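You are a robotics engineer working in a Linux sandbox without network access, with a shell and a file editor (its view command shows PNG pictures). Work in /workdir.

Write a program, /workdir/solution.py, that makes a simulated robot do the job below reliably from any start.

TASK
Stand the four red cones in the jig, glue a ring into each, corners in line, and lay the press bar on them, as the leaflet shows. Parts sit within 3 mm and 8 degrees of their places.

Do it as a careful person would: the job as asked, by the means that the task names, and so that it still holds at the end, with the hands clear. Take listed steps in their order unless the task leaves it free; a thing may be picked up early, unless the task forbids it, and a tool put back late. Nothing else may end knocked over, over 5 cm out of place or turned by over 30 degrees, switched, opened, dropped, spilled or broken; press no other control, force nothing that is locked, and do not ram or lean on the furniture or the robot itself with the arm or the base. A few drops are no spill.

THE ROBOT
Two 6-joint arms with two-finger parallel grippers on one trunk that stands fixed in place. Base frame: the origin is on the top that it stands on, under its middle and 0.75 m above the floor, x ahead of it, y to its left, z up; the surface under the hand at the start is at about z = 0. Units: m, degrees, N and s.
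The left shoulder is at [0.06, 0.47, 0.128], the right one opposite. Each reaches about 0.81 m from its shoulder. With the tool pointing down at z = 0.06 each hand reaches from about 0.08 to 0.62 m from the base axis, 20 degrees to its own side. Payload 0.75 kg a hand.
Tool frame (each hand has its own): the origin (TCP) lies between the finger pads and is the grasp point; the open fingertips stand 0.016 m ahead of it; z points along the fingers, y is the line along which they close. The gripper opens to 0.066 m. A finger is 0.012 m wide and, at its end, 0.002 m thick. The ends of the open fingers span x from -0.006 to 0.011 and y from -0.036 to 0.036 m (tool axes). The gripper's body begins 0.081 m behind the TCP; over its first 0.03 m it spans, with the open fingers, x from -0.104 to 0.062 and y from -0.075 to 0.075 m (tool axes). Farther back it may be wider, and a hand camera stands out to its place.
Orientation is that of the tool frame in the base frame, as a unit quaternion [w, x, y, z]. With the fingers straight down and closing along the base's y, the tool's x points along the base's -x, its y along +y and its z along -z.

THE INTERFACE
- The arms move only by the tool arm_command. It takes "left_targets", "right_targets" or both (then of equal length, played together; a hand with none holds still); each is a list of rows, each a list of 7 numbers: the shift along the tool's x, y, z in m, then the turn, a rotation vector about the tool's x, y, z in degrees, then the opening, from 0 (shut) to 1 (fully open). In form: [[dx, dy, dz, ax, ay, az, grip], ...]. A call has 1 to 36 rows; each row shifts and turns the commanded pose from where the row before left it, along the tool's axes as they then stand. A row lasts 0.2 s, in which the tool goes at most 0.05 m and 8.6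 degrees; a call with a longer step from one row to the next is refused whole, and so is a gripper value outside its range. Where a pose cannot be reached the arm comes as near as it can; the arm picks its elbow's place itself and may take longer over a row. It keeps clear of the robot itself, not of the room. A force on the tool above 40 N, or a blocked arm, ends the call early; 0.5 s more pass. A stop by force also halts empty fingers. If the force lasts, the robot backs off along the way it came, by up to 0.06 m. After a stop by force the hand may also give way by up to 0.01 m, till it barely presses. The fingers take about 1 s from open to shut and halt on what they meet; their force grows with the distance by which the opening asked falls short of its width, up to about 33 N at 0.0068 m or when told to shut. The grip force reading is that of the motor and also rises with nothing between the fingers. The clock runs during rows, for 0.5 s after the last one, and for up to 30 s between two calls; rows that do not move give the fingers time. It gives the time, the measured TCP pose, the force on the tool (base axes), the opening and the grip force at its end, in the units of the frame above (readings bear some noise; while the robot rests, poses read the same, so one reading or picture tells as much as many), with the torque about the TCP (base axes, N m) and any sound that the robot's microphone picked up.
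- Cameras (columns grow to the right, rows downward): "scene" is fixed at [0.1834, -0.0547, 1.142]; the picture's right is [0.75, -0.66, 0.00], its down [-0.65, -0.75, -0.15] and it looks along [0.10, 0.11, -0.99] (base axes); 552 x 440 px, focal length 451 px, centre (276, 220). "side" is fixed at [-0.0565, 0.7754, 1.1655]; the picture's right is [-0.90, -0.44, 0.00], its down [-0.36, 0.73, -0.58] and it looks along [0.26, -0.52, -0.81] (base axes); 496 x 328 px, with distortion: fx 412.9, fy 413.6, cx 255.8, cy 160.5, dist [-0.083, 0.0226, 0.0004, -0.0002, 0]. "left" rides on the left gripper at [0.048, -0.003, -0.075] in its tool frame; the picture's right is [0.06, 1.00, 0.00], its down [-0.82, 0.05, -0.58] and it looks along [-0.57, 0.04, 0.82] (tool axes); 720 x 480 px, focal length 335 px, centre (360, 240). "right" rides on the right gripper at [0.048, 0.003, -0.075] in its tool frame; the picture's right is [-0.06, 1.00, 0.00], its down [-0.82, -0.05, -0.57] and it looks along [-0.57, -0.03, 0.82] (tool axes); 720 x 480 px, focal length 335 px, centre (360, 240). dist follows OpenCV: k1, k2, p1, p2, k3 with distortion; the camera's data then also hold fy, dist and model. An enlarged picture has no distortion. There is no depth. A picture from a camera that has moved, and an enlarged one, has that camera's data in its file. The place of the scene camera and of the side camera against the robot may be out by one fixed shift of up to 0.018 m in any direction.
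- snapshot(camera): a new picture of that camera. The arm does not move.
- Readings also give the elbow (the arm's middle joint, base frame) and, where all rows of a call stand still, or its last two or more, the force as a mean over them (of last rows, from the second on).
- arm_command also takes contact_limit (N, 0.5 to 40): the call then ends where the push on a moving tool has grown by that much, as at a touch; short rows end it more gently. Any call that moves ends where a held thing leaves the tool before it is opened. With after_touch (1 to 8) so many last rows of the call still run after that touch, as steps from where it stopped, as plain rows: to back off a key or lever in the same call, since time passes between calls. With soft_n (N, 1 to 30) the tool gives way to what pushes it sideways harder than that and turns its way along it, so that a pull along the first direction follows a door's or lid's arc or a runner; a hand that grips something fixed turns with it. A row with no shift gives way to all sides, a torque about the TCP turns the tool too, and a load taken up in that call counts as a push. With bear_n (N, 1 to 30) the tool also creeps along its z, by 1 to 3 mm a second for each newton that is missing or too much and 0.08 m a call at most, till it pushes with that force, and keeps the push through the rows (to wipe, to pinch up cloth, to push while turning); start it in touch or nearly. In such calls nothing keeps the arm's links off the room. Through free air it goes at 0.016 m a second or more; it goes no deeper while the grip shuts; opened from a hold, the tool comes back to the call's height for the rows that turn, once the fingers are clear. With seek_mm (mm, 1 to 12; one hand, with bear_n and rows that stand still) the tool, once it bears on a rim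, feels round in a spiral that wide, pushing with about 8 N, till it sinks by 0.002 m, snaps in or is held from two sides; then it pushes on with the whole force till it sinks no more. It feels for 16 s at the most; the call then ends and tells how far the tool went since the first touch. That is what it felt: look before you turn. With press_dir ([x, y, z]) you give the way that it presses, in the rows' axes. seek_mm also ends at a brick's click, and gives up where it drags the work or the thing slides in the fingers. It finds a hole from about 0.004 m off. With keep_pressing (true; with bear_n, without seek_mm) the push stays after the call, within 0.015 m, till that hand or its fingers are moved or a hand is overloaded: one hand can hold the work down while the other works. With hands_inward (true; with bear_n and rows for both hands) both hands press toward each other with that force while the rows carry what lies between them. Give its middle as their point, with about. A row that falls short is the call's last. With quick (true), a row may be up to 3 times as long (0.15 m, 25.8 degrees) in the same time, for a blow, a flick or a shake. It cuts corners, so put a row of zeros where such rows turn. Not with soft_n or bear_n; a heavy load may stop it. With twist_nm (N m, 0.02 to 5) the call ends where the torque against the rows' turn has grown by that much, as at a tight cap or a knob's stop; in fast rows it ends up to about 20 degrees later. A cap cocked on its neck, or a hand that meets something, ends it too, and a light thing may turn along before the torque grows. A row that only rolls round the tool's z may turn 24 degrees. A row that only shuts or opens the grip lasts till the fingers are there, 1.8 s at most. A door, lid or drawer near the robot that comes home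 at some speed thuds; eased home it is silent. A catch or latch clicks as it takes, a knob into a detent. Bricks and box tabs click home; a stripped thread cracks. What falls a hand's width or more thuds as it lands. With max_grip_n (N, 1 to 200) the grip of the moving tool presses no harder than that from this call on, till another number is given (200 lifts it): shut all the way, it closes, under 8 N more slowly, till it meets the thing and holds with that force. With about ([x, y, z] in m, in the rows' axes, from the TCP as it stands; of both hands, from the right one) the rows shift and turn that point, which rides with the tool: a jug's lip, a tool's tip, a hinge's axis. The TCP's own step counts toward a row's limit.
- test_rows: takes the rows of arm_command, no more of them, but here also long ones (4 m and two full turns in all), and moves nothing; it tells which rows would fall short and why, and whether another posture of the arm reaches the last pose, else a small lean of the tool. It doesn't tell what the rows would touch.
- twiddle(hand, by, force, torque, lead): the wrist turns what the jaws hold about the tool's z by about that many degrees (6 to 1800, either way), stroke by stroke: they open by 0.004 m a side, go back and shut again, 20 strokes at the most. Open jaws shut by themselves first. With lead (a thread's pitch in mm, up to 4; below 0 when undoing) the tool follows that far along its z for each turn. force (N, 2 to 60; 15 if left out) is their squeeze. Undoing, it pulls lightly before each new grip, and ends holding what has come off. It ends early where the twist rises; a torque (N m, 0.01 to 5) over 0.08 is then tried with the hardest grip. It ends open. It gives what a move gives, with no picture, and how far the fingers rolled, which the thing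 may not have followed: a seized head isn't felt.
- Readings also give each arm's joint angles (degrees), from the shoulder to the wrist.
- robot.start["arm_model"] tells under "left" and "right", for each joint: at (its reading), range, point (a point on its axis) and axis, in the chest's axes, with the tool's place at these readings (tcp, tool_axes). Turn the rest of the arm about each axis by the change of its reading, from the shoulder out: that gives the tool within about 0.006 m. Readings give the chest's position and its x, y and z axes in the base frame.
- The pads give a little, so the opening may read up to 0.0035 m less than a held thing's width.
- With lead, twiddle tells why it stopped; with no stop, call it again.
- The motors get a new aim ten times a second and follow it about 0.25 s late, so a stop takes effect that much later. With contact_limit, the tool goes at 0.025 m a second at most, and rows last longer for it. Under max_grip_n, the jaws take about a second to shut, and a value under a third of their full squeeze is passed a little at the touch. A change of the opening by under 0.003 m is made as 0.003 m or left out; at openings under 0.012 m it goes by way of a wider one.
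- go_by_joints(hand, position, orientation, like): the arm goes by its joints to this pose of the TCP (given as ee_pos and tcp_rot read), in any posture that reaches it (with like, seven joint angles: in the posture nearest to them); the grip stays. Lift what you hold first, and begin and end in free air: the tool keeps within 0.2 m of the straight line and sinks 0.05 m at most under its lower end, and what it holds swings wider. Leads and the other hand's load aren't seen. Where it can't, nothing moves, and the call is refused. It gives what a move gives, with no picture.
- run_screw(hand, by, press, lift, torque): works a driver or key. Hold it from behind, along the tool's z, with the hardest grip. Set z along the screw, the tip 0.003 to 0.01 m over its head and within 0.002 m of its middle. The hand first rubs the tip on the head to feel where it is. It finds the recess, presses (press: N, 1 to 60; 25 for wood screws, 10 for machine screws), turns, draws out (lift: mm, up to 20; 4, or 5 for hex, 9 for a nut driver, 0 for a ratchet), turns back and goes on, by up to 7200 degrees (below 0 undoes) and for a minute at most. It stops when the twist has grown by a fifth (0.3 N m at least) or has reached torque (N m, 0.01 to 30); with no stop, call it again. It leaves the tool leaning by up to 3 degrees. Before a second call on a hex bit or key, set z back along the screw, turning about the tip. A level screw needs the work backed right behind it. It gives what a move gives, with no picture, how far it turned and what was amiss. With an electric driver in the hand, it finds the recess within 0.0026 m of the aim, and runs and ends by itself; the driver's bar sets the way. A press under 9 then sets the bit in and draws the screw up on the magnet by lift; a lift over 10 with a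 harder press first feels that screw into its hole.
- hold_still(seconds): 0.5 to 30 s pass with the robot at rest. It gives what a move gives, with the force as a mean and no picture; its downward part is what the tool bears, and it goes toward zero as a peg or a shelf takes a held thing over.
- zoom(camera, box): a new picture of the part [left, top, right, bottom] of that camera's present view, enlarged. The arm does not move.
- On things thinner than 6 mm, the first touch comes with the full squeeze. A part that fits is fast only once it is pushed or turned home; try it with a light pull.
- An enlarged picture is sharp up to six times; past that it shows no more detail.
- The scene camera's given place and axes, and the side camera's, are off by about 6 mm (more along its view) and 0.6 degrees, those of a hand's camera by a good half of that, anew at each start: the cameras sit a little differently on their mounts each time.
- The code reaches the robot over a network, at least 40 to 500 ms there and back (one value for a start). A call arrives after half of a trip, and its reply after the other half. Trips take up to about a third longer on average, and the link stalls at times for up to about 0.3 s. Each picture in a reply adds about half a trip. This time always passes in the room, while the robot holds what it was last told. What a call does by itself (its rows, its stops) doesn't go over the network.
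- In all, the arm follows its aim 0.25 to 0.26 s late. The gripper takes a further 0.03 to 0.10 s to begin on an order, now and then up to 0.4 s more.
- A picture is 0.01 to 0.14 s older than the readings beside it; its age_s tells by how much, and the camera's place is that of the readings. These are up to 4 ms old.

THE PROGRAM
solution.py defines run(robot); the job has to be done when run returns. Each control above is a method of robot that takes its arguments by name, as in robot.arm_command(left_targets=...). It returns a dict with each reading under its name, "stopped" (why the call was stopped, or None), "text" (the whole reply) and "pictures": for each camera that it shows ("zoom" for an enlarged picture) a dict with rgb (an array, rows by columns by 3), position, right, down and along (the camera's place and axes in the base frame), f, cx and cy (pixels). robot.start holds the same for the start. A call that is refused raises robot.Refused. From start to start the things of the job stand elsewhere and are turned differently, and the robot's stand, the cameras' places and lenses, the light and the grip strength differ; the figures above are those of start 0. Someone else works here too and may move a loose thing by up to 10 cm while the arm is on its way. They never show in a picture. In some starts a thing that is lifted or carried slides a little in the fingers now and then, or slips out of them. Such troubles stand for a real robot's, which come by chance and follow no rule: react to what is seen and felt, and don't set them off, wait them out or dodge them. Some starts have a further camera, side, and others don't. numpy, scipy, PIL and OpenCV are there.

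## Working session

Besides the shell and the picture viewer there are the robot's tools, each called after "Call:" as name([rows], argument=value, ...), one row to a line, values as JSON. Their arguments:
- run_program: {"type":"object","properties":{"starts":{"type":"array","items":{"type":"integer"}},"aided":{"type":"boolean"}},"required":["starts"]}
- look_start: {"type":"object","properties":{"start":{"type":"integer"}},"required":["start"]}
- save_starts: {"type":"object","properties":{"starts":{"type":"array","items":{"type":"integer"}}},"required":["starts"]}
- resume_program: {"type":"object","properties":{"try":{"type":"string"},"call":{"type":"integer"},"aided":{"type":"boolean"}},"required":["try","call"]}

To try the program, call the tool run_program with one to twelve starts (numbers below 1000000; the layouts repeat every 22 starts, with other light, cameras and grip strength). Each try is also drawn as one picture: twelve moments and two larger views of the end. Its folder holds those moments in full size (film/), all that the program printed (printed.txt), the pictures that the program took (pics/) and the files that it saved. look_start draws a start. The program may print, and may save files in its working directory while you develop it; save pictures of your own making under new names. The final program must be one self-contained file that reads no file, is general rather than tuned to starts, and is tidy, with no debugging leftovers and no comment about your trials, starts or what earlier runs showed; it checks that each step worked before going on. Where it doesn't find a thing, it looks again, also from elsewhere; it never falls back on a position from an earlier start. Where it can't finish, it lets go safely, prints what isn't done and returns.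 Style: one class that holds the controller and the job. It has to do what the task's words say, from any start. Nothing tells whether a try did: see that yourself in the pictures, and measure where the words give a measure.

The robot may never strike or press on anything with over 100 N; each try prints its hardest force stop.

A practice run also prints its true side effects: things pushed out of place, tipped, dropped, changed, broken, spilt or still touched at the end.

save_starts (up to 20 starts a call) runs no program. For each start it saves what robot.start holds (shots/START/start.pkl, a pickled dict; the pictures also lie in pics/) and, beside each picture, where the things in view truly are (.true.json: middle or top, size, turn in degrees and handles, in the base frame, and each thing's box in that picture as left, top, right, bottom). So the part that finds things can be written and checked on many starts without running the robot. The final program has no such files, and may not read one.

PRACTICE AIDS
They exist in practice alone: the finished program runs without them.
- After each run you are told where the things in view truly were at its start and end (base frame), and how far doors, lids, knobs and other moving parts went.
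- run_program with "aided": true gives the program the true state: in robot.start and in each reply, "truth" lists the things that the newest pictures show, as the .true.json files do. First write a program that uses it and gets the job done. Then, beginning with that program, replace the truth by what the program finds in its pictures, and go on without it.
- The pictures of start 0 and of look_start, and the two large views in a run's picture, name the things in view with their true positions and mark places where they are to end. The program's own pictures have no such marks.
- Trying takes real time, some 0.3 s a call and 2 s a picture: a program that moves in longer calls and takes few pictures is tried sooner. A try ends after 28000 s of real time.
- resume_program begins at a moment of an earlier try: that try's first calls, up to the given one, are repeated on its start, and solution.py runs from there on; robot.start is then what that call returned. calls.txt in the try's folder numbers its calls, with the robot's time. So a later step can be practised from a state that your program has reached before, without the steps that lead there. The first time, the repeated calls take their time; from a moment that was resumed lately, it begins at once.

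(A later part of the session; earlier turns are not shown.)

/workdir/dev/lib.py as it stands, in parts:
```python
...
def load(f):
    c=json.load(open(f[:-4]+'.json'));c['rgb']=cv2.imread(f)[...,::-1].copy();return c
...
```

View /workdir/start0/pics/000_scene.png

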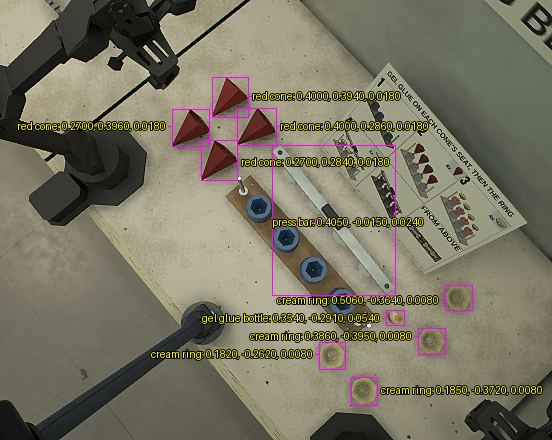

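```bash
cd /workdir && ls runs/010_start4 runs/010_start4/film | head -100; ls v; python3 -c "
import json
print(json.dumps(json.load(open('shots/4/pics/000_scene.true.json')),indent=0)[:3000].replace('\n',' '))"
```

```text
runs/010_start4:
calls.txt
cp_019_survey.pkl
cp_057_stand_cone.pkl
cp_075_stand_cone.pkl
cp_095_stand_cone.pkl
film
film.png
log.txt
o021_left.jpg
o024_left.jpg
o030_left.jpg
o036_left.jpg
o041_left.jpg
o044_left.jpg
o047_left.jpg
o049_left.jpg
o057_left.jpg
o059_left.jpg
o061_left.jpg
o063_left.jpg
o066_left.jpg
o068_left.jpg
o070_left.jpg
o075_left.jpg
o077_left.jpg
o079_left.jpg
o084_left.jpg
o087_left.jpg
o089_left.jpg
o091_left.jpg
o095_left.jpg
pics
printed.txt
solution.py

runs/010_start4/film:
00_0s.png
01_8s.png
02_22s.png
03_33s.png
04_44s.png
05_59s.png
06_72s.png
07_88s.png
08_104s.png
09_122s.png
10_137s.png
11_151s.png
a.png
b.png
mleft.png
mright.png
sc0.png
sc12.png
sc18.png
sc6.png
{ "time_s": 0.0, "things": [ { "name": "red cone", "centre": [ 0.27, 0.284, 0.018 ], "size": [ 0.082, 0.071, 0.099 ], "yaw": 95.0, "tilt": 71, "foot_top_z": [ -0.032, 0.067 ], "box": [ 131, 213, 163, 253 ] }, { "name": "cream ring", "centre": [ 0.13, -0.001, 0.008 ], "size": [ 0.067, 0.058, 0.016 ], "yaw": -94.0, "tilt": 0, "foot_top_z": [ 0.0, 0.016 ], "box": [ 253, 270, 279, 293 ] }, { "name": "red cone", "centre": [ 0.27, 0.396, 0.018 ], "size": [ 0.082, 0.071, 0.099 ], "yaw": 86.0, "tilt": 71, "foot_top_z": [ -0.032, 0.067 ], "box": [ 89, 217, 121, 257 ] }, { "name": "cream ring", "centre": [ 0.151, -0.349, 0.008 ], "size": [ 0.067, 0.058, 0.016 ], "yaw": 12.0, "tilt": 0, "foot_top_z": [ 0.0, 0.016 ], "box": [ 390, 251, 415, 275 ] }, { "name": "red cone", "centre": [ 0.4, 0.286, 0.018 ], "size": [ 0.082, 0.071, 0.099 ], "yaw": 84.0, "tilt": 71, "foot_top_z":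 [ -0.032, 0.067 ], "box": [ 133, 166, 164, 204 ] }, { "name": "cream ring", "centre": [ 0.25, -0.361, 0.008 ], "size": [ 0.067, 0.058, 0.016 ], "yaw": 41.0, "tilt": 0, "foot_top_z": [ 0.0, 0.016 ], "box": [ 390, 212, 414, 236 ] }, { "name": "red cone", "centre": [ 0.4, 0.394, 0.018 ], "size": [ 0.082, 0.071, 0.099 ], "yaw": 93.0, "tilt": 71, "foot_top_z": [ -0.032, 0.067 ], "box": [ 88, 168, 120, 207 ] }, { "name": "cream ring", "centre": [ 0.337, -0.492, 0.008 ], "size": [ 0.067, 0.058, 0.016 ], "yaw": 22.0, "tilt": 0, "foot_top_z": [ 0.0, 0.016 ], "box": [ 434, 177, 459, 199 ] }, { "name": "press bar", "centre": [ 0.412, -0.024, 0.024 ], "size": [ 0.456, 0.056, 0.048 ], "yaw": -96.0, "tilt": 0, "foot_top_z": [ 0.0, 0.048 ], "box": [ 180, 163, 354, 187 ] }, { "name": "gel glue bottle", "centre": [ 0.447, -0.332, 0.054 ], "size": [ 0.034, 0.023, 0.108 ], "yaw": -122.0, "tilt": 0, "foot_top_z": [ 0.0, 0.108 ], "box": [ 374, 139, 391, 159 ] } ] }
```

```bash
cd /workdir && ls runs/003_start4/pics runs/004_start4/pics runs/005_start4/pics | head -120; cat dev/e1.py dev/mont.py
```

```text
runs/003_start4/pics:
000_left.json
000_left.png
000_right.json
000_right.png
000_scene.json
000_scene.png
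000_side.json
000_side.png
001_zoom.json
001_zoom.png
002_zoom.json
002_zoom.png
003_zoom.json
003_zoom.png
004_zoom.json
004_zoom.png
005_zoom.json
005_zoom.png
006_zoom.json
006_zoom.png
007_zoom.json
007_zoom.png
008_zoom.json
008_zoom.png

runs/004_start4/pics:
000_left.json
000_left.png
000_right.json
000_right.png
000_scene.json
000_scene.png
000_side.json
000_side.png
005_right.json
005_right.png
007_right.json
007_right.png
010_right.json
010_right.png
014_right.json
014_right.png
018_left.json
018_left.png
020_left.json
020_left.png

runs/005_start4/pics:
000_left.json
000_left.png
000_right.json
000_right.png
000_scene.json
000_scene.png
000_side.json
000_side.png
003_zoom.json
003_zoom.png
004_right.json
004_right.png
008_zoom.json
008_zoom.png
010_right.json
010_right.png
015_zoom.json
015_zoom.png
016_right.json
016_right.png
022_zoom.json
022_zoom.png
024_zoom.json
024_zoom.png
030_zoom.json
030_zoom.png
031_left.json
031_left.png
033_zoom.json
033_zoom.png
036_zoom.json
036_zoom.png
038_zoom.json
038_zoom.png
def run(robot):
    d = Dev(robot)
    print(robot.start['truth'])
    r = d.go('right', [0.25-0.02, -0.361, 0.10], ori(0, 0))
    print(r['text']); print(r.keys())
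    d.go('right', hold=3)
    d.go('right', [0.25-0.01, -0.361, 0.05], ori(0, -20))
    d.snap('right')
    d.go('right', [0.25-0.03, -0.361, 0.04], ori(0, 30))
    d.snap('right')
    d.go('right', [0.38, -0.332, 0.08], ori(0, 35))
    d.snap('right')
    d.go('right', [0.28, -0.33, 0.2], ori(0, 0))
    d.go('right', [0.28, -0.30, 0.12], ori(80, 30))
    d.snap('right')
    d.go('left', [0.47, 0.40, 0.2], ori(-90, 0))
    d.go('left', [0.48, 0.40, 0.10], ori(-160, 0))
    d.snap('left')
    d.go('left', [0.47, 0.40, 0.06], ori(-170, 15))
    d.snap('left')
#!/usr/bin/env python3
"""mont.py out cols scale files..."""
import sys,cv2,numpy as np,os
out,cols,sc=sys.argv[1],int(sys.argv[2]),float(sys.argv[3])
ims=[]
for f in sys.argv[4:]:
    crop=None
    if ':' in f: f,c=f.split(':'); crop=[int(x) for x in c.split(',')]
    i=cv2.imread(f)
    if crop: i=i[crop[1]:crop[3],crop[0]:crop[2]]
    i=cv2.resize(i,None,fx=sc,fy=sc,interpolation=cv2.INTER_AREA if sc<1 else cv2.INTER_CUBIC)
    i=(255*(i/255.)**0.8).astype(np.uint8)
    cv2.putText(i,os.path.basename(f)[:-4],(3,12),0,0.45,(0,255,255),1); ims.append(i)
H=max(i.shape[0] for i in ims);W=max(i.shape[1] for i in ims)
rows=(len(ims)+cols-1)//cols
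M=np.zeros((rows*H,cols*W,3),np.uint8)
for k,i in enumerate(ims): M[k//cols*H:k//cols*H+i.shape[0],k%cols*W:k%cols*W+i.shape[1]]=i
cv2.imwrite(out,M)
```

```bash
cd /workdir && dev/mont.py v/a.png 2 1 runs/004_start4/pics/0{05,07,10,14}_right.png && dev/mont.py v/b.png 3 0.9 runs/003_start4/pics/00{1,2,3,4,5,6}_zoom.png
```

```text
(no output)
```

View /workdir/v/a.png

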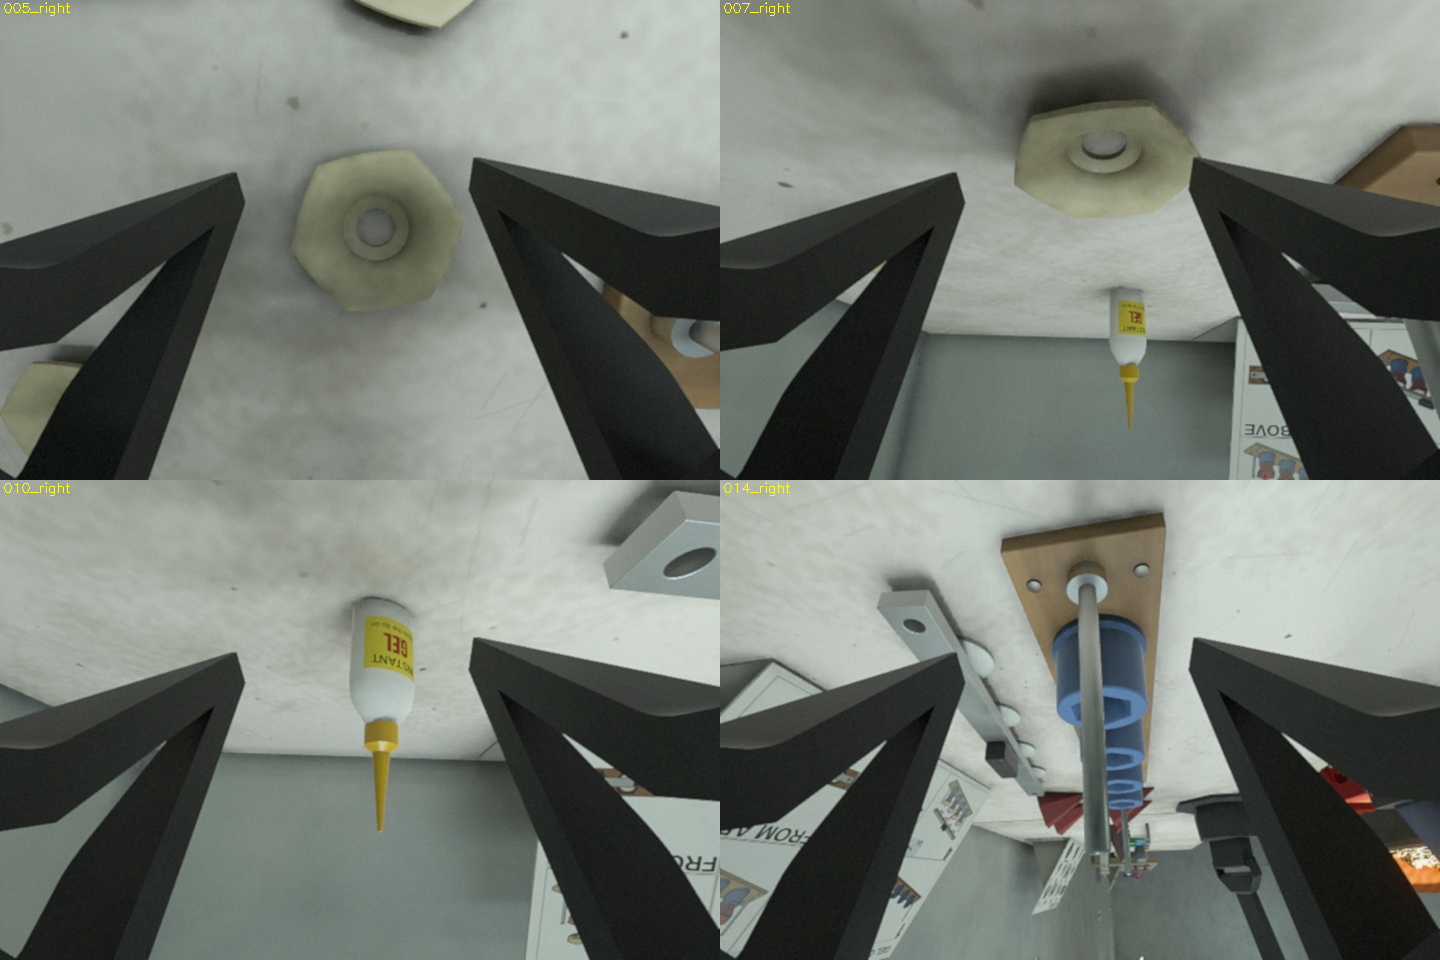

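View /workdir/v/b.png

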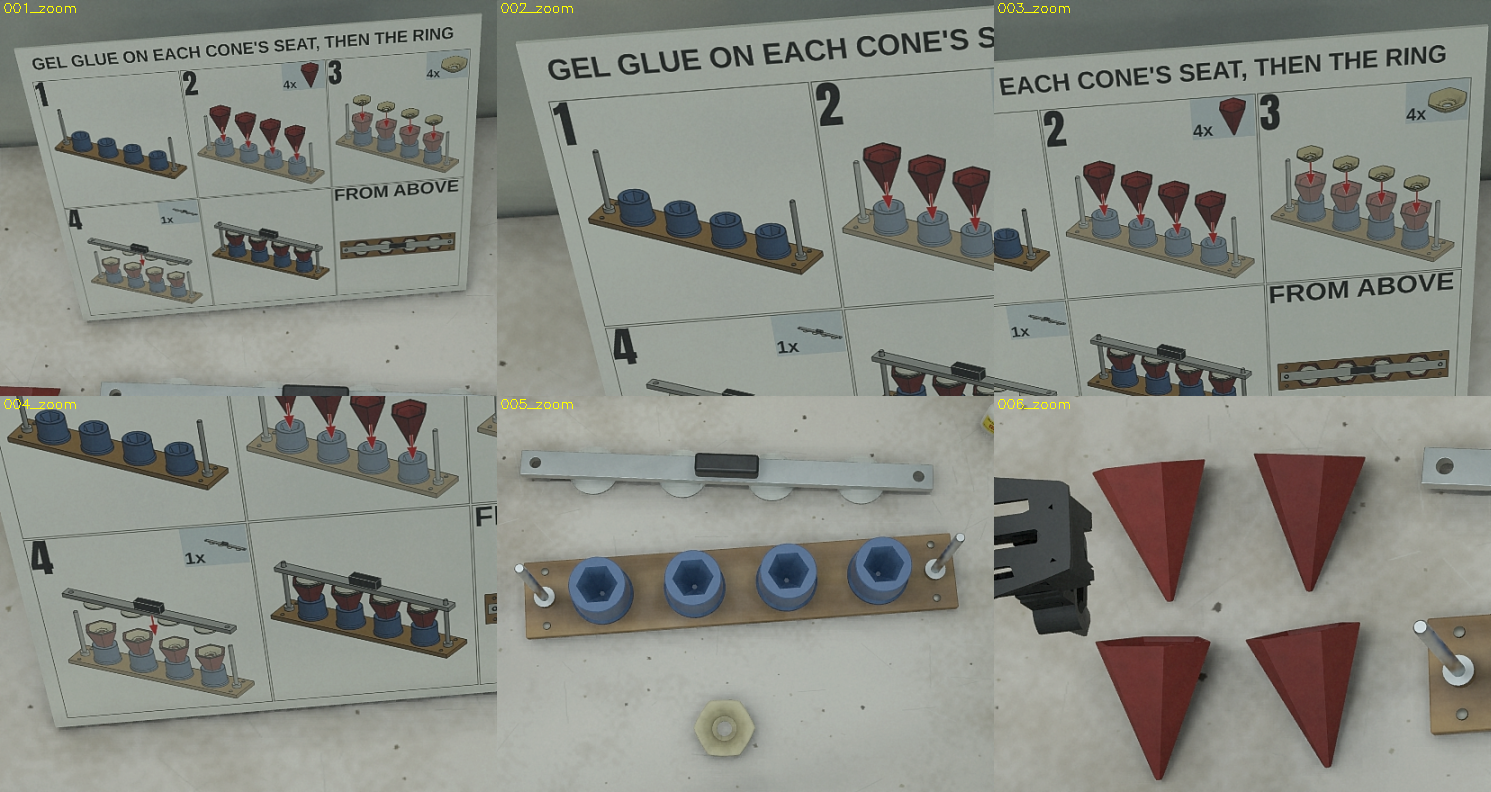

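```bash
cd /workdir && dev/mont.py v/a.png 2 1 runs/010_start4/o0{47,49,57,75}_left.jpg && cut -c1-200 runs/010_start4/log.txt | grep -v -e creep -e TEXT | sed -n 25,95p; cat dev/v0.py | sed -n 60,113p
```

```text
[18 7s]  spot cream [134.   8.] 0.97 58
[18 7s]  fit scene ring 1 sh 0.97 n 58 odd 0 d [-0.   0.   0.2  0.2 -0.2  0.4] local  truth err [12.54 13.53  0.01] yaw -94.0 tilt 0
[18 7s]  fit scene ring 2 sh 0.93 n 56 odd 0 d [-0.   0.  -0.3  0.2 -0.7  0.5] local  truth err [10.16 14.16  0.  ] yaw 41.0 tilt 0
[18 7s]  fit scene ring 3 sh 0.93 n 56 odd 0 d [-0.   0.   0.2 -0.1 -0.2  0.4] local  truth err [ 9.4  15.83  0.  ] yaw 12.0 tilt 0
[18 7s]  fit scene ring 4 sh 0.90 n 52 odd 0 d [-0.  -0.  -0.4  0.6 -0.7  0.5] local  truth err [ 8.52 15.63  0.  ] yaw 22.0 tilt 0
[19 7s]  spot yellow [ 454. -332.] 0.78 65
[19 7s]  fit scene bottle sh 0.78 n 65 odd 0 d [ 0.  -0.   1.6 -0.5  0.4 -0.1] local  truth err [ 9.71 12.26 -0.  ] yaw -122.0 tilt 0
[19 7s] CHECKPOINT 019_survey call 19
   offsets {'left': array([-0.,  0.,  0.,  0., -0.,  0.]), 'right': array([-0.,  0., -0.,  0., -0.,  0.])}
[19 7s] == stand_cone [0]
[19 7s] == pick ['left', 'cone 3', 15]
[19 7s]  route 18 gap 21 cpu 0.0
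[20 22s] l q [ -8.  19.  90.  -2.  84. -10.] dq [ -7.8  40.9   7.7  -1.7 -27.8  -9.6] e [-0.46  0.01  0.15  0.11 -0.09 -0.41] flip [-1  1  0  0  0 -1] mm [-0.9 -2.7 -0.8] w 65.9
[21 22s]  fit left  cone 3 sh 0.78 n 151 odd 10 d [  4.6  -0.5  -5.   -3.8 -10.3 -19.8] local  truth err [-2.26 16.89 -0.32] yaw 93.0 tilt 71
[22 25s] l q [ -8.  17. 102.  -3.  74.  -9.] dq [ -0.3  -2.   12.2  -2.  -11.1   6.8] e [ 0.13  0.63 -0.15 -0.09 -0.03 -0.  ] flip [ 0 -1  0  0  0  1] mm [ 0.3  0.5 -3.5] w 65.9
[23 26s] l q [ -8.  17. 102.  -2.  74.  -9.] dq [-0.1 -0.6  0.1  0.1  0.  -0. ] e [ 0.1   0.16  0.    0.12 -0.15  0.35] flip [0 0 0 1 0 0] mm [ 0.5  1.  -1.2] w 65.9
[24 26s]  fit left  cone 3 sh 0.81 n 201 odd 46 d [ 0.8 -0.2  1.3  1.  -6.3 -0.2] local  truth err [-1.84  8.29 -0.76] yaw 93.0 tilt 71
[25 28s] l q [-10.  18. 106.  -2.  68. -11.] dq [-2.   2.1  3.6  1.  -5.8 -2.2] e [ 0.13 -0.49 -0.02  0.12 -0.08 -0.01] flip [ 0  1  0  0  0 -1] mm [1.4 1.  3. ] w 65.9
[26 30s] l q [-10.  19. 106.  -2.  69. -11.] dq [-0.1  0.5  0.  -0.1  0.1  0. ] e [-0.06  0.12  0.18  0.01  0.49 -0.13] flip [ 0  0  0 -1  1  0] mm [-3.   0.2 -1. ] w 65.9
[27 31s] l q [-10.  19. 105.  -2.  68. -11.] dq [ 0.1 -0.1 -0.2 -0.  -0.5  0.1] e [-0.11  0.17 -0.29 -0.09 -0.38 -0.25] flip [ 0 -1 -1  0 -1  1] mm [ 2.6 -1.4 -0.3] w 65.9
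[28 32s] l q [-10.  19. 105.  -2.  69. -10.] dq [ 0.1 -0.2  0.3  0.1  0.4  0.2] e [-0.14 -0.01 -0.14  0.11  0.61  0.3 ] flip [1 0 1 1 1 0] mm [-1.3 -0.3  1. ] w 65.9
[29 33s] l q [-10.  19. 106.  -2.  68. -11.] dq [ 0.1  0.   0.1 -0.1 -0.6 -0.3] e [ 0.08 -0.09  0.29 -0.19 -0.6   0.01] flip [ 0  0  0 -1 -1 -1] mm [ 0.3 -0.1 -0.9] w 65.9
[30 33s]  fit left  cone 3 sh 0.80 n 289 odd 37 d [ 0.5 -0.2  1.7 -1.1 -2.6  0.5] local  truth err [-1.22  5.31 -0.09] yaw 93.0 tilt 71
[31 35s] l q [-11.  19. 104.  -1.  70. -13.] dq [-1.3  0.2 -0.7  1.7  1.  -2.2] e [ 0.04 -0.06 -0.72  0.14  0.84 -0.07] flip [-1  1 -1  1  1  0] mm [1.9 0.3 3.6] w 65.9
[32 36s] l q [-11.  19. 106.  -1.  68. -13.] dq [-0.   0.1  0.7 -0.1 -0.8  0.1] e [-0.03 -0.09  0.62 -0.05 -0.96 -0.01] flip [ 0  0  1 -1 -1  1] mm [-0.6 -0.2 -2.4] w 65.9
[33 38s] l q [-11.  19. 105.  -1.  69. -13.] dq [ 0.   0.1 -0.6  0.   1.   0. ] e [-0.22 -0.1  -0.04 -0.16  0.26 -0.06] flip [ 0  0 -1  0  1  0] mm [-0.9 -1.8  1. ] w 65.9
[34 39s] l q [-11.  19. 105.  -1.  69. -12.] dq [ 0.2  0.1  0.   0.2 -0.3  0.1] e [ 0.05  0.14 -0.46  0.2   0.15  0.04] flip [ 1  0  0  1 -1  0] mm [2.3 0.5 0.9] w 65.9
[35 40s] l q [-11.  19. 106.  -1.  68. -12.] dq [-0.  -0.1  0.5 -0.2 -0.2 -0. ] e [ 0.07  0.    0.59 -0.01 -0.32  0.06] flip [ 0 -1  1 -1  0  0] mm [-2.6  0.9 -2.4] w 65.9
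[36 40s]  fit left  cone 3 sh 0.87 n 342 odd 4 d [-0.  -0.1  0.2 -0.2  0.   0.6] local  truth err [-0.69  5.16  0.  ] yaw 93.0 tilt 71
[37 42s] l q [-11.  19. 105.  -1.  69. -13.] dq [-0.2  0.  -0.7  0.2  0.4 -0.4] e [ 0.05 -0.23 -0.12 -0.13  0.42 -0.34] flip [-1  0 -1  1  1 -1] mm [-0.3 -0.1  2.2] w 65.9
[38 43s] l q [-11.  19. 105.  -1.  68. -12.] dq [-0.1  0.2  0.1  0.1 -0.4  0.3] e [-0.   -0.19  0.47  0.25 -0.49  0.24] flip [ 0  1  1  0 -1  1] mm [-0.8  0.9 -0.8] w 65.9
[39 44s] l q [-11.  19. 104.  -1.  69. -13.] dq [ 0.   0.2 -0.5 -0.2  0.5 -0.2] e [-0.04  0.18 -0.66 -0.26  0.64 -0.15] flip [ 0  0 -1 -1  1 -1] mm [ 1.4 -1.4  1.7] w 65.9
[40 45s] l q [-11.  19. 105.  -1.  69. -13.] dq [ 0.  -0.2  0.7  0.3 -0.6  0.2] e [-0.12  0.15 -0.11  0.19 -0.05  0.14] flip [ 0 -1  1  1 -1  1] mm [ 0.5 -0.2 -0.6] w 65.9
[41 45s]  fit left  cone 3 sh 0.87 n 326 odd 4 d [ 0.  -0.1  0.1 -0.5 -0.1  0.2] local  truth err [-0.63  5.37  0.1 ] yaw 93.0 tilt 71
[42 48s] grip left 0 {'max_grip_n': 15} 0.055 13.5
[43 50s] l q [-11.  17. 103.  -1.  74. -12.] dq [ 0. -3. -2.  0.  5. -0.] e [-0.01  0.42 -0.15 -0.15  0.06  0.14] flip [ 0  0 -1  0  1  0] mm [ 0.  -0.6 -2. ] w 55.0
[44 50s]  fit left  cone 3 sh 0.94 n 286 odd 1 d [ 0.2 -0.7  0.5 -0.6  0.6 -0.3] local [  -0.8 -122.7   -0.2  -30.9    0.3  -15.2] truth err [-0.91  5.51  0.14] yaw 92.0 tilt 72
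[44 50s]  route 44 gap 23 cpu 0.0
[46 60s] l q [-59.  54.  35. -53.  67.  73.] dq [-47.5  37.1 -67.9 -53.   -6.2  85.9] e [-0.   -0.03 -0.01  1.1  -0.26 -0.93] flip [ 0  1  0 -1 -1  0] mm [ 2.5  0.5 -2.2] w 55.0
[47 60s]  MISS left camera jig
[47 60s]  fit left  cone 3 sh 0.99 n 298 odd 0 d [ 0.   0.1 -0.1  0.1 -0.  -0. ] local [  -0.7 -122.6   -0.3  -30.9    0.3  -15.1] truth err [-3.98 -1.17 -8.66] yaw -30.0 tilt 1
[48 63s] l q [-59.  55.  41. -56.  63.  80.] dq [-0.   1.   6.8 -4.  -4.1  7.8] e [ 0.03  0.24 -0.53  0.26  0.32 -0.28] flip [0 0 1 0 0 0] mm [ 0.4 -0.  -0.1] w 55.0
[49 63s]  fit left  jig sh 0.86 n 89 odd 13 d [ 0.7 -1.2  0.   8.9 -5.1 -5.4] local  
[49 63s]  fit left  cone 3 sh 0.99 n 295 odd 0 d [ 0.   0.1 -0.1  0.1 -0.  -0. ] local [  -0.7 -122.6   -0.1  -31.1    0.2  -14.9] truth err [-9.   -3.16 -1.55] yaw -31.0 tilt 2
[50 66s] l q [-59.  59.  38. -57.  62.  81.] dq [-0.1  4.5 -3.   0.6 -1.2  1.3] e [-0.09  0.32 -0.77 -0.36  0.19  0.1 ] flip [ 0  0 -1  1  0  0] mm [-1.2 -1.8  2.2] w 55.0
[51 68s] l q [-59.  59.  40. -58.  61.  81.] dq [ 0.1 -0.3  0.8  0.4 -0.2 -0.1] e [-0.25 -0.32  1.15 -0.64 -1.11  0.07] flip [ 1 -1  1  0  0 -1] mm [-1.8 -1.5 -1.7] w 53.9
[52 69s] l q [-59.  59.  38. -56.  63.  81.] dq [ 0.2  0.3 -1.1  0.6  1.1 -0.1] e [-0.05 -0.04 -0.58  0.72  0.89 -0.32] flip [ 0  1 -1  0  1  0] mm [-1.3  1.2  2.1] w 53.8
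[53 70s] l q [-59.  59.  39. -58.  62.  82.] dq [ 0.   0.   0.6 -0.7 -0.9  0.3] e [-0.    0.05  0.64 -1.26 -0.46  0.92] flip [ 0  0  1 -1 -1  1] mm [-1.1 -0.9 -1.4] w 53.1
[54 72s] l q [-59.  59.  38. -56.  62.  81.] dq [ 0.  -0.1 -0.6  1.3  0.5 -0.9] e [-0.15 -0.   -0.18  0.69  0.14 -0.51] flip [ 0  0 -1  1  1 -1] mm [-1.   0.1 -0.6] w 53.0
[55 73s] grip left 0.066 {} 0.0659 0.0
[56 76s] l q [-54.  50.  50. -58.  65.  86.] dq [ 4.5 -9.2 11.4 -1.4  2.5  4.7] e [-0.11  0.2   1.13 -0.59 -0.52  0.87] flip [ 0 -1  1 -1  0  1] mm [-2.2  0.4 -7.7] w 65.9
[57 76s]  fit left  jig sh 0.70 n 147 odd 4 d [ 0.5 -0.2 -0.  -0.  -0.8  0.1] local  
[57 76s]  fit left  cone 3 sh 0.98 n 130 odd 3 d [ 0.2 -0.4  0.3  3.2  0.8 -1.8] local [  -0.3   -0.5 -119.8   -1.3 -151.4  116.2] truth err [-8.82 -2.96 -0.74] yaw -30.0 tilt 0
[57 76s] CHECKPOINT 057_stand_cone call 57
   offsets {'left': array([ 0.18, -0.51,  0.02, -1.26,  0.93, -5.58]), 'right': array([-0.,  0., -0.,  0., -0.,  0.])}
[57 76s] == stand_cone [1]
[57 76s] == pick ['left', 'cone 1', 15]
[57 76s]  route 49 gap 21 cpu 0.0
[58 82s] l q [-28.  10. 101.  -1.  69. -21.] dq [  26.   -39.3   50.2   57.8    4.  -107.5] e [ 0.1  -1.1   0.04 -0.55 -0.27 -0.16] flip [ 0  1  0  1 -1 -1] mm [ 0.5 -1.5  7.3] w 65.9
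[59 82s]  fit left  cone 1 sh 0.88 n 177 odd 6 d [-0.3 -0.2  0.2 -0.1 -1.7  2.3] local  truth err [-4.47  0.2  -0.3 ] yaw 84.0 tilt 71
[60 85s] l q [-28.  14. 105.  -0.  61. -21.] dq [-0.4  4.7  3.5  0.8 -7.2 -0.6] e [ 0.27 -0.24  0.33 -0.12 -0.45  0.46] flip [-1  0  0  0  0  0] mm [0.6 1.4 0.1] w 65.9
[61 85s]  fit left  cone 1 sh 0.89 n 251 odd 7 d [ 0.1 -0.2  0.4 -1.  -1.   0.2] local  truth err [-4.65 -1.13 -0.25] yaw 84.0 tilt 71
[62 88s] l q [-29.  17. 107.   0.  56. -23.] dq [-0.6  3.3  1.9  0.6 -4.9 -1.1] e [-0.11  0.05 -0.05  0.06 -0.01 -0.27] flip [0 0 0 0 0 0] mm [-0.  -0.7 -0.1] w 65.9
[63 88s]  fit left  cone 1 sh 0.92 n 342 odd 6 d [ 0.  -0.3  0.2 -0.9 -0.5 -0.1] local  truth err [-4.65 -1.76 -0.22] yaw 84.0 tilt 71
[64 90s] grip left 0 {'max_grip_n': 15} 0.0538 13.4
[65 92s] l q [-29.  15. 104.   0.  62. -23.] dq [ 0.  -3.  -2.1 -0.   5.1  0. ] e [ 0.01  0.41 -0.66 -0.09  0.51 -0.02] flip [ 0 -1 -1  0  1  0] mm [ 1.4 -1.   0.2] w 53.8
[66 92s]  fit left  cone 1 sh 0.99 n 295 odd 0 d [-0.1 -0.6  0.5 -0.4 -0.2 -0.4] local [  -0.3 -110.2   -0.   -35.3    0.4   -9.8] truth err [-4.63 -2.18 -0.14] yaw 84.0 tilt 72
[66 92s]  route 38 gap 17 cpu 0.0
[67 99s] l q [ -87.   48.   55.   71.   83. -100.] dq [-58.8  32.1 -48.6  70.6  21.4 -77.9] e [ 0.24  0.37 -0.01  0.11 -0.18  0.47] flip [0 1 0 0 0 0] mm [ 2.4  0.  -3.4] w 53.8
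[68 99s]  fit left  cone 1 sh 1.00 n 297 odd 0 d [ 0.1  0.   0.   0.1 -0.   0.1] local [  -0.3 -110.1    0.   -35.4    0.4   -9.8] truth err [-8.57 -4.02  1.49] yaw 90.0 tilt 2
[69 102s] l q [ -87.   50.   59.   72.   81. -106.] dq [-0.2  2.4  3.6  0.7 -2.2 -6.6] e [ 0.11  0.09  0.13 -0.11  0.05  0.35] flip [ 0  0  1  0 -1  0] mm [ 0.9  1.1 -1.8] w 53.8
    g=np.linalg.norm(pr[:,2:]-pr[:,:-2],axis=2);s=s[1:-1]
    pk=(g[:,1:-1]>=g[:,2:])&(g[:,1:-1]>g[:,:-2])
    sc=pk*g[:,1:-1]/(g[:,1:-1]+8)*np.exp(-.5*(s[1:-1]/R)**2)
    i=sc.argmax(1)+1;k=np.arange(len(u));a,b,c=g[k,i-1],g[k,i],g[k,i+1]
    d=s[i]+.25*(a-c)/np.minimum(a-2*b+c,-1e-6)
    w=(sc.max(1)>0.2)*b/(b+8)
    if dark: w*=pr.max(2).min(1)>dark
    return u+np.clip(d,-R-2,R+2)[:,None]*n,w
def draw(v,M,parts,sc=1):
    im=cv2.resize(v.img,None,fx=sc,fy=sc).astype(np.uint8)
    for u in proj(v,ap(M,points(parts,samples(v,M,parts,3)))): cv2.circle(im,(int(u[0]*sc),int(u[1]*sc)),0,(0,255,0),-1)
    return im
UP=(0,0,1)
JP=dict(pitch=100,top=65,rt=29,rb=33,rf=34.5,zf=17,hexr=21.2,pz=12,px=42,py=232,pin=213,pr=4,pt=160,cr=11,cz=20,sx=29,sy=213,sr=4)
def jig(P,build=True):
    P=NS(**{k:x/1000 for k,x in P.items()});o=[]
    for y in np.array([-1.5,-.5,.5,1.5])*P.pitch:
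        o.append((np.vstack([loop(P.rt,P.top,y=y),loop(P.rb,P.zf,y=y)]),'sock',[(loop(P.hexr,P.top,6,y=y,ph=30),UP)]))
        o.append((np.vstack([loop(P.rf,P.pz,y=y),loop(P.rf,P.zf,y=y)]),'flange',[]))
    o.append((box(P.px,P.py,0,P.pz),'plate',[(loop(P.sr,P.pz,12,x=a*P.sx,y=b*P.sy),UP) for a in (-1,1) for b in (-1,1)]))
    for y in (-P.pin,P.pin):
        o.append((np.vstack([loop(P.pr,P.cz,16,y=y),loop(P.pr,P.pt,16,y=y)]),'pin',[]))
        o.append((np.vstack([loop(P.cr,P.pz,y=y),loop(P.cr,P.cz,y=y)]),'collar',[]))
    return [solid(*a) if build else NS(V=np.vstack([a[0]]+[d for d,_ in a[2]])) for a in o]
def shape_fit(model,P,free,views,Ms,ranges,dark=0,verbose=True):
    P=dict(P)
    for R in ranges:
        parts=model(P);data=[]
        for n,v in views.items():
            o=samples(v,Ms[n],parts);u=proj(v,ap(Ms[n],points(parts,o)))
            m,w=search(v,u,o[:,4:6],R,dark if 'zoom' not in n else 0);data.append((n,o[w>0],m[w>0],w[w>0]))
        for it in range(3):
            p0=model(P,False);dp=[model({**P,k:P[k]+.1},False) for k in free];rows=[];rs=[];info={}
            for j,(n,o,m,w) in enumerate(data):
                v=views[n];M=Ms[n];X=points(p0,o)
                f=lambda M,X:((proj(v,ap(M,X))-m)*o[:,4:6]).sum(1)
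                r=f(M,X);J=np.zeros((len(r),len(free)+6*len(data)))
                for i,q in enumerate(dp): J[:,i]=(f(M,points(q,o))-r)/.1
                for i in range(6):
                    e=np.zeros(6);e[i]=.01;J[:,len(free)+6*j+i]=(f(M@pose(e[3:]/1000,vr(e[:3])),X)-r)/.01
                ww=np.sqrt(w/(1+(r/max(.4,R/5))**2));rows.append(J*ww[:,None]);rs.append(r*ww);info[n]=np.median(np.abs(r))
            J=np.vstack(rows);r=np.concatenate(rs);x=-np.linalg.solve(J.T@J+.02*np.eye(J.shape[1]),J.T@r)
            for i,k in enumerate(free): P[k]+=x[i]
            for j,(n,*_) in enumerate(data):
                e=x[len(free)+6*j:][:6];Ms[n]=Ms[n]@pose(e[3:]/1000,vr(e[:3]))
    if verbose: print({k:round(float(x),1) for k,x in P.items()});print({k:round(float(x),2) for k,x in info.items()})
    return P
BP=dict(L=228,hx=14,z0=14,z1=30,hole=212,hr=6.5,kx=11,ky=35,kz=48,pr=28,pz=4,pitch=100)
def mk(o,build): return [solid(*a) if build else NS(V=np.vstack([a[0]]+[d for d,_ in a[2]])) for a in o]
def bar(P,build=True):
    P=NS(**{k:x/1000 for k,x in P.items()})
    o=[(box(P.hx,P.L,P.z0,P.z1),'beam',[(loop(P.hr,P.z1,16,y=y),UP) for y in (-P.hole,P.hole)]),(box(P.kx,P.ky,P.z1,P.kz),'knob',[])]
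    for y in np.array([-1.5,-.5,.5,1.5])*P.pitch: o.append((np.vstack([loop(P.pr,0,y=y),loop(P.pr,P.pz,y=y)]),'pad',[]))
    return mk(o,build)
```

View /workdir/v/a.png

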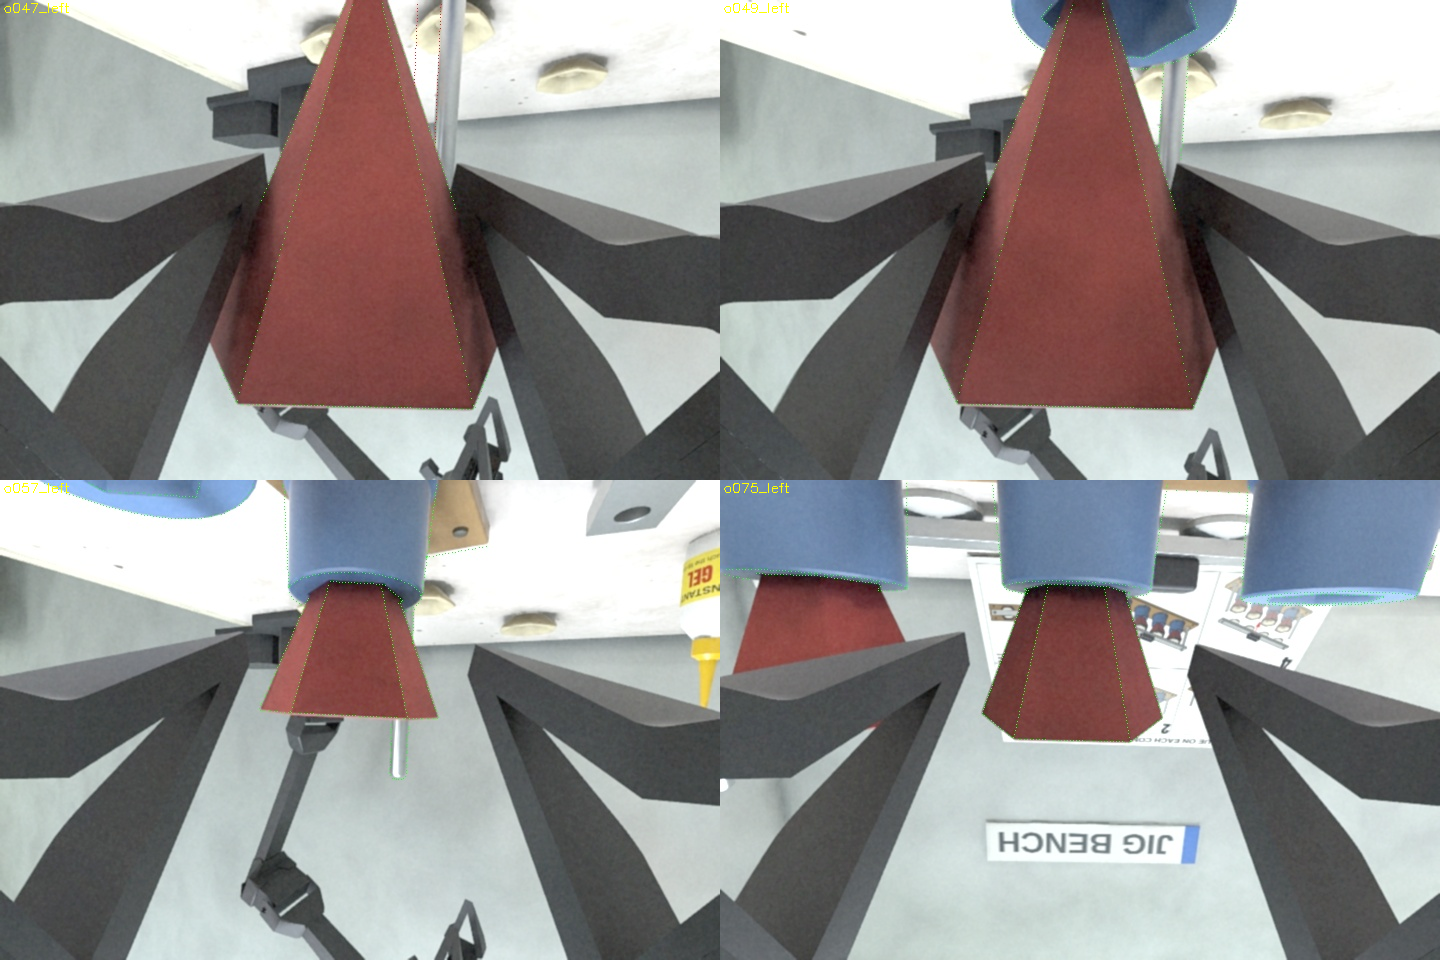

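```bash
cd /workdir && dev/mont.py v/a.png 2 1 runs/010_start4/o0{21,24,30,36}_left.jpg
```

```text
(no output)
```

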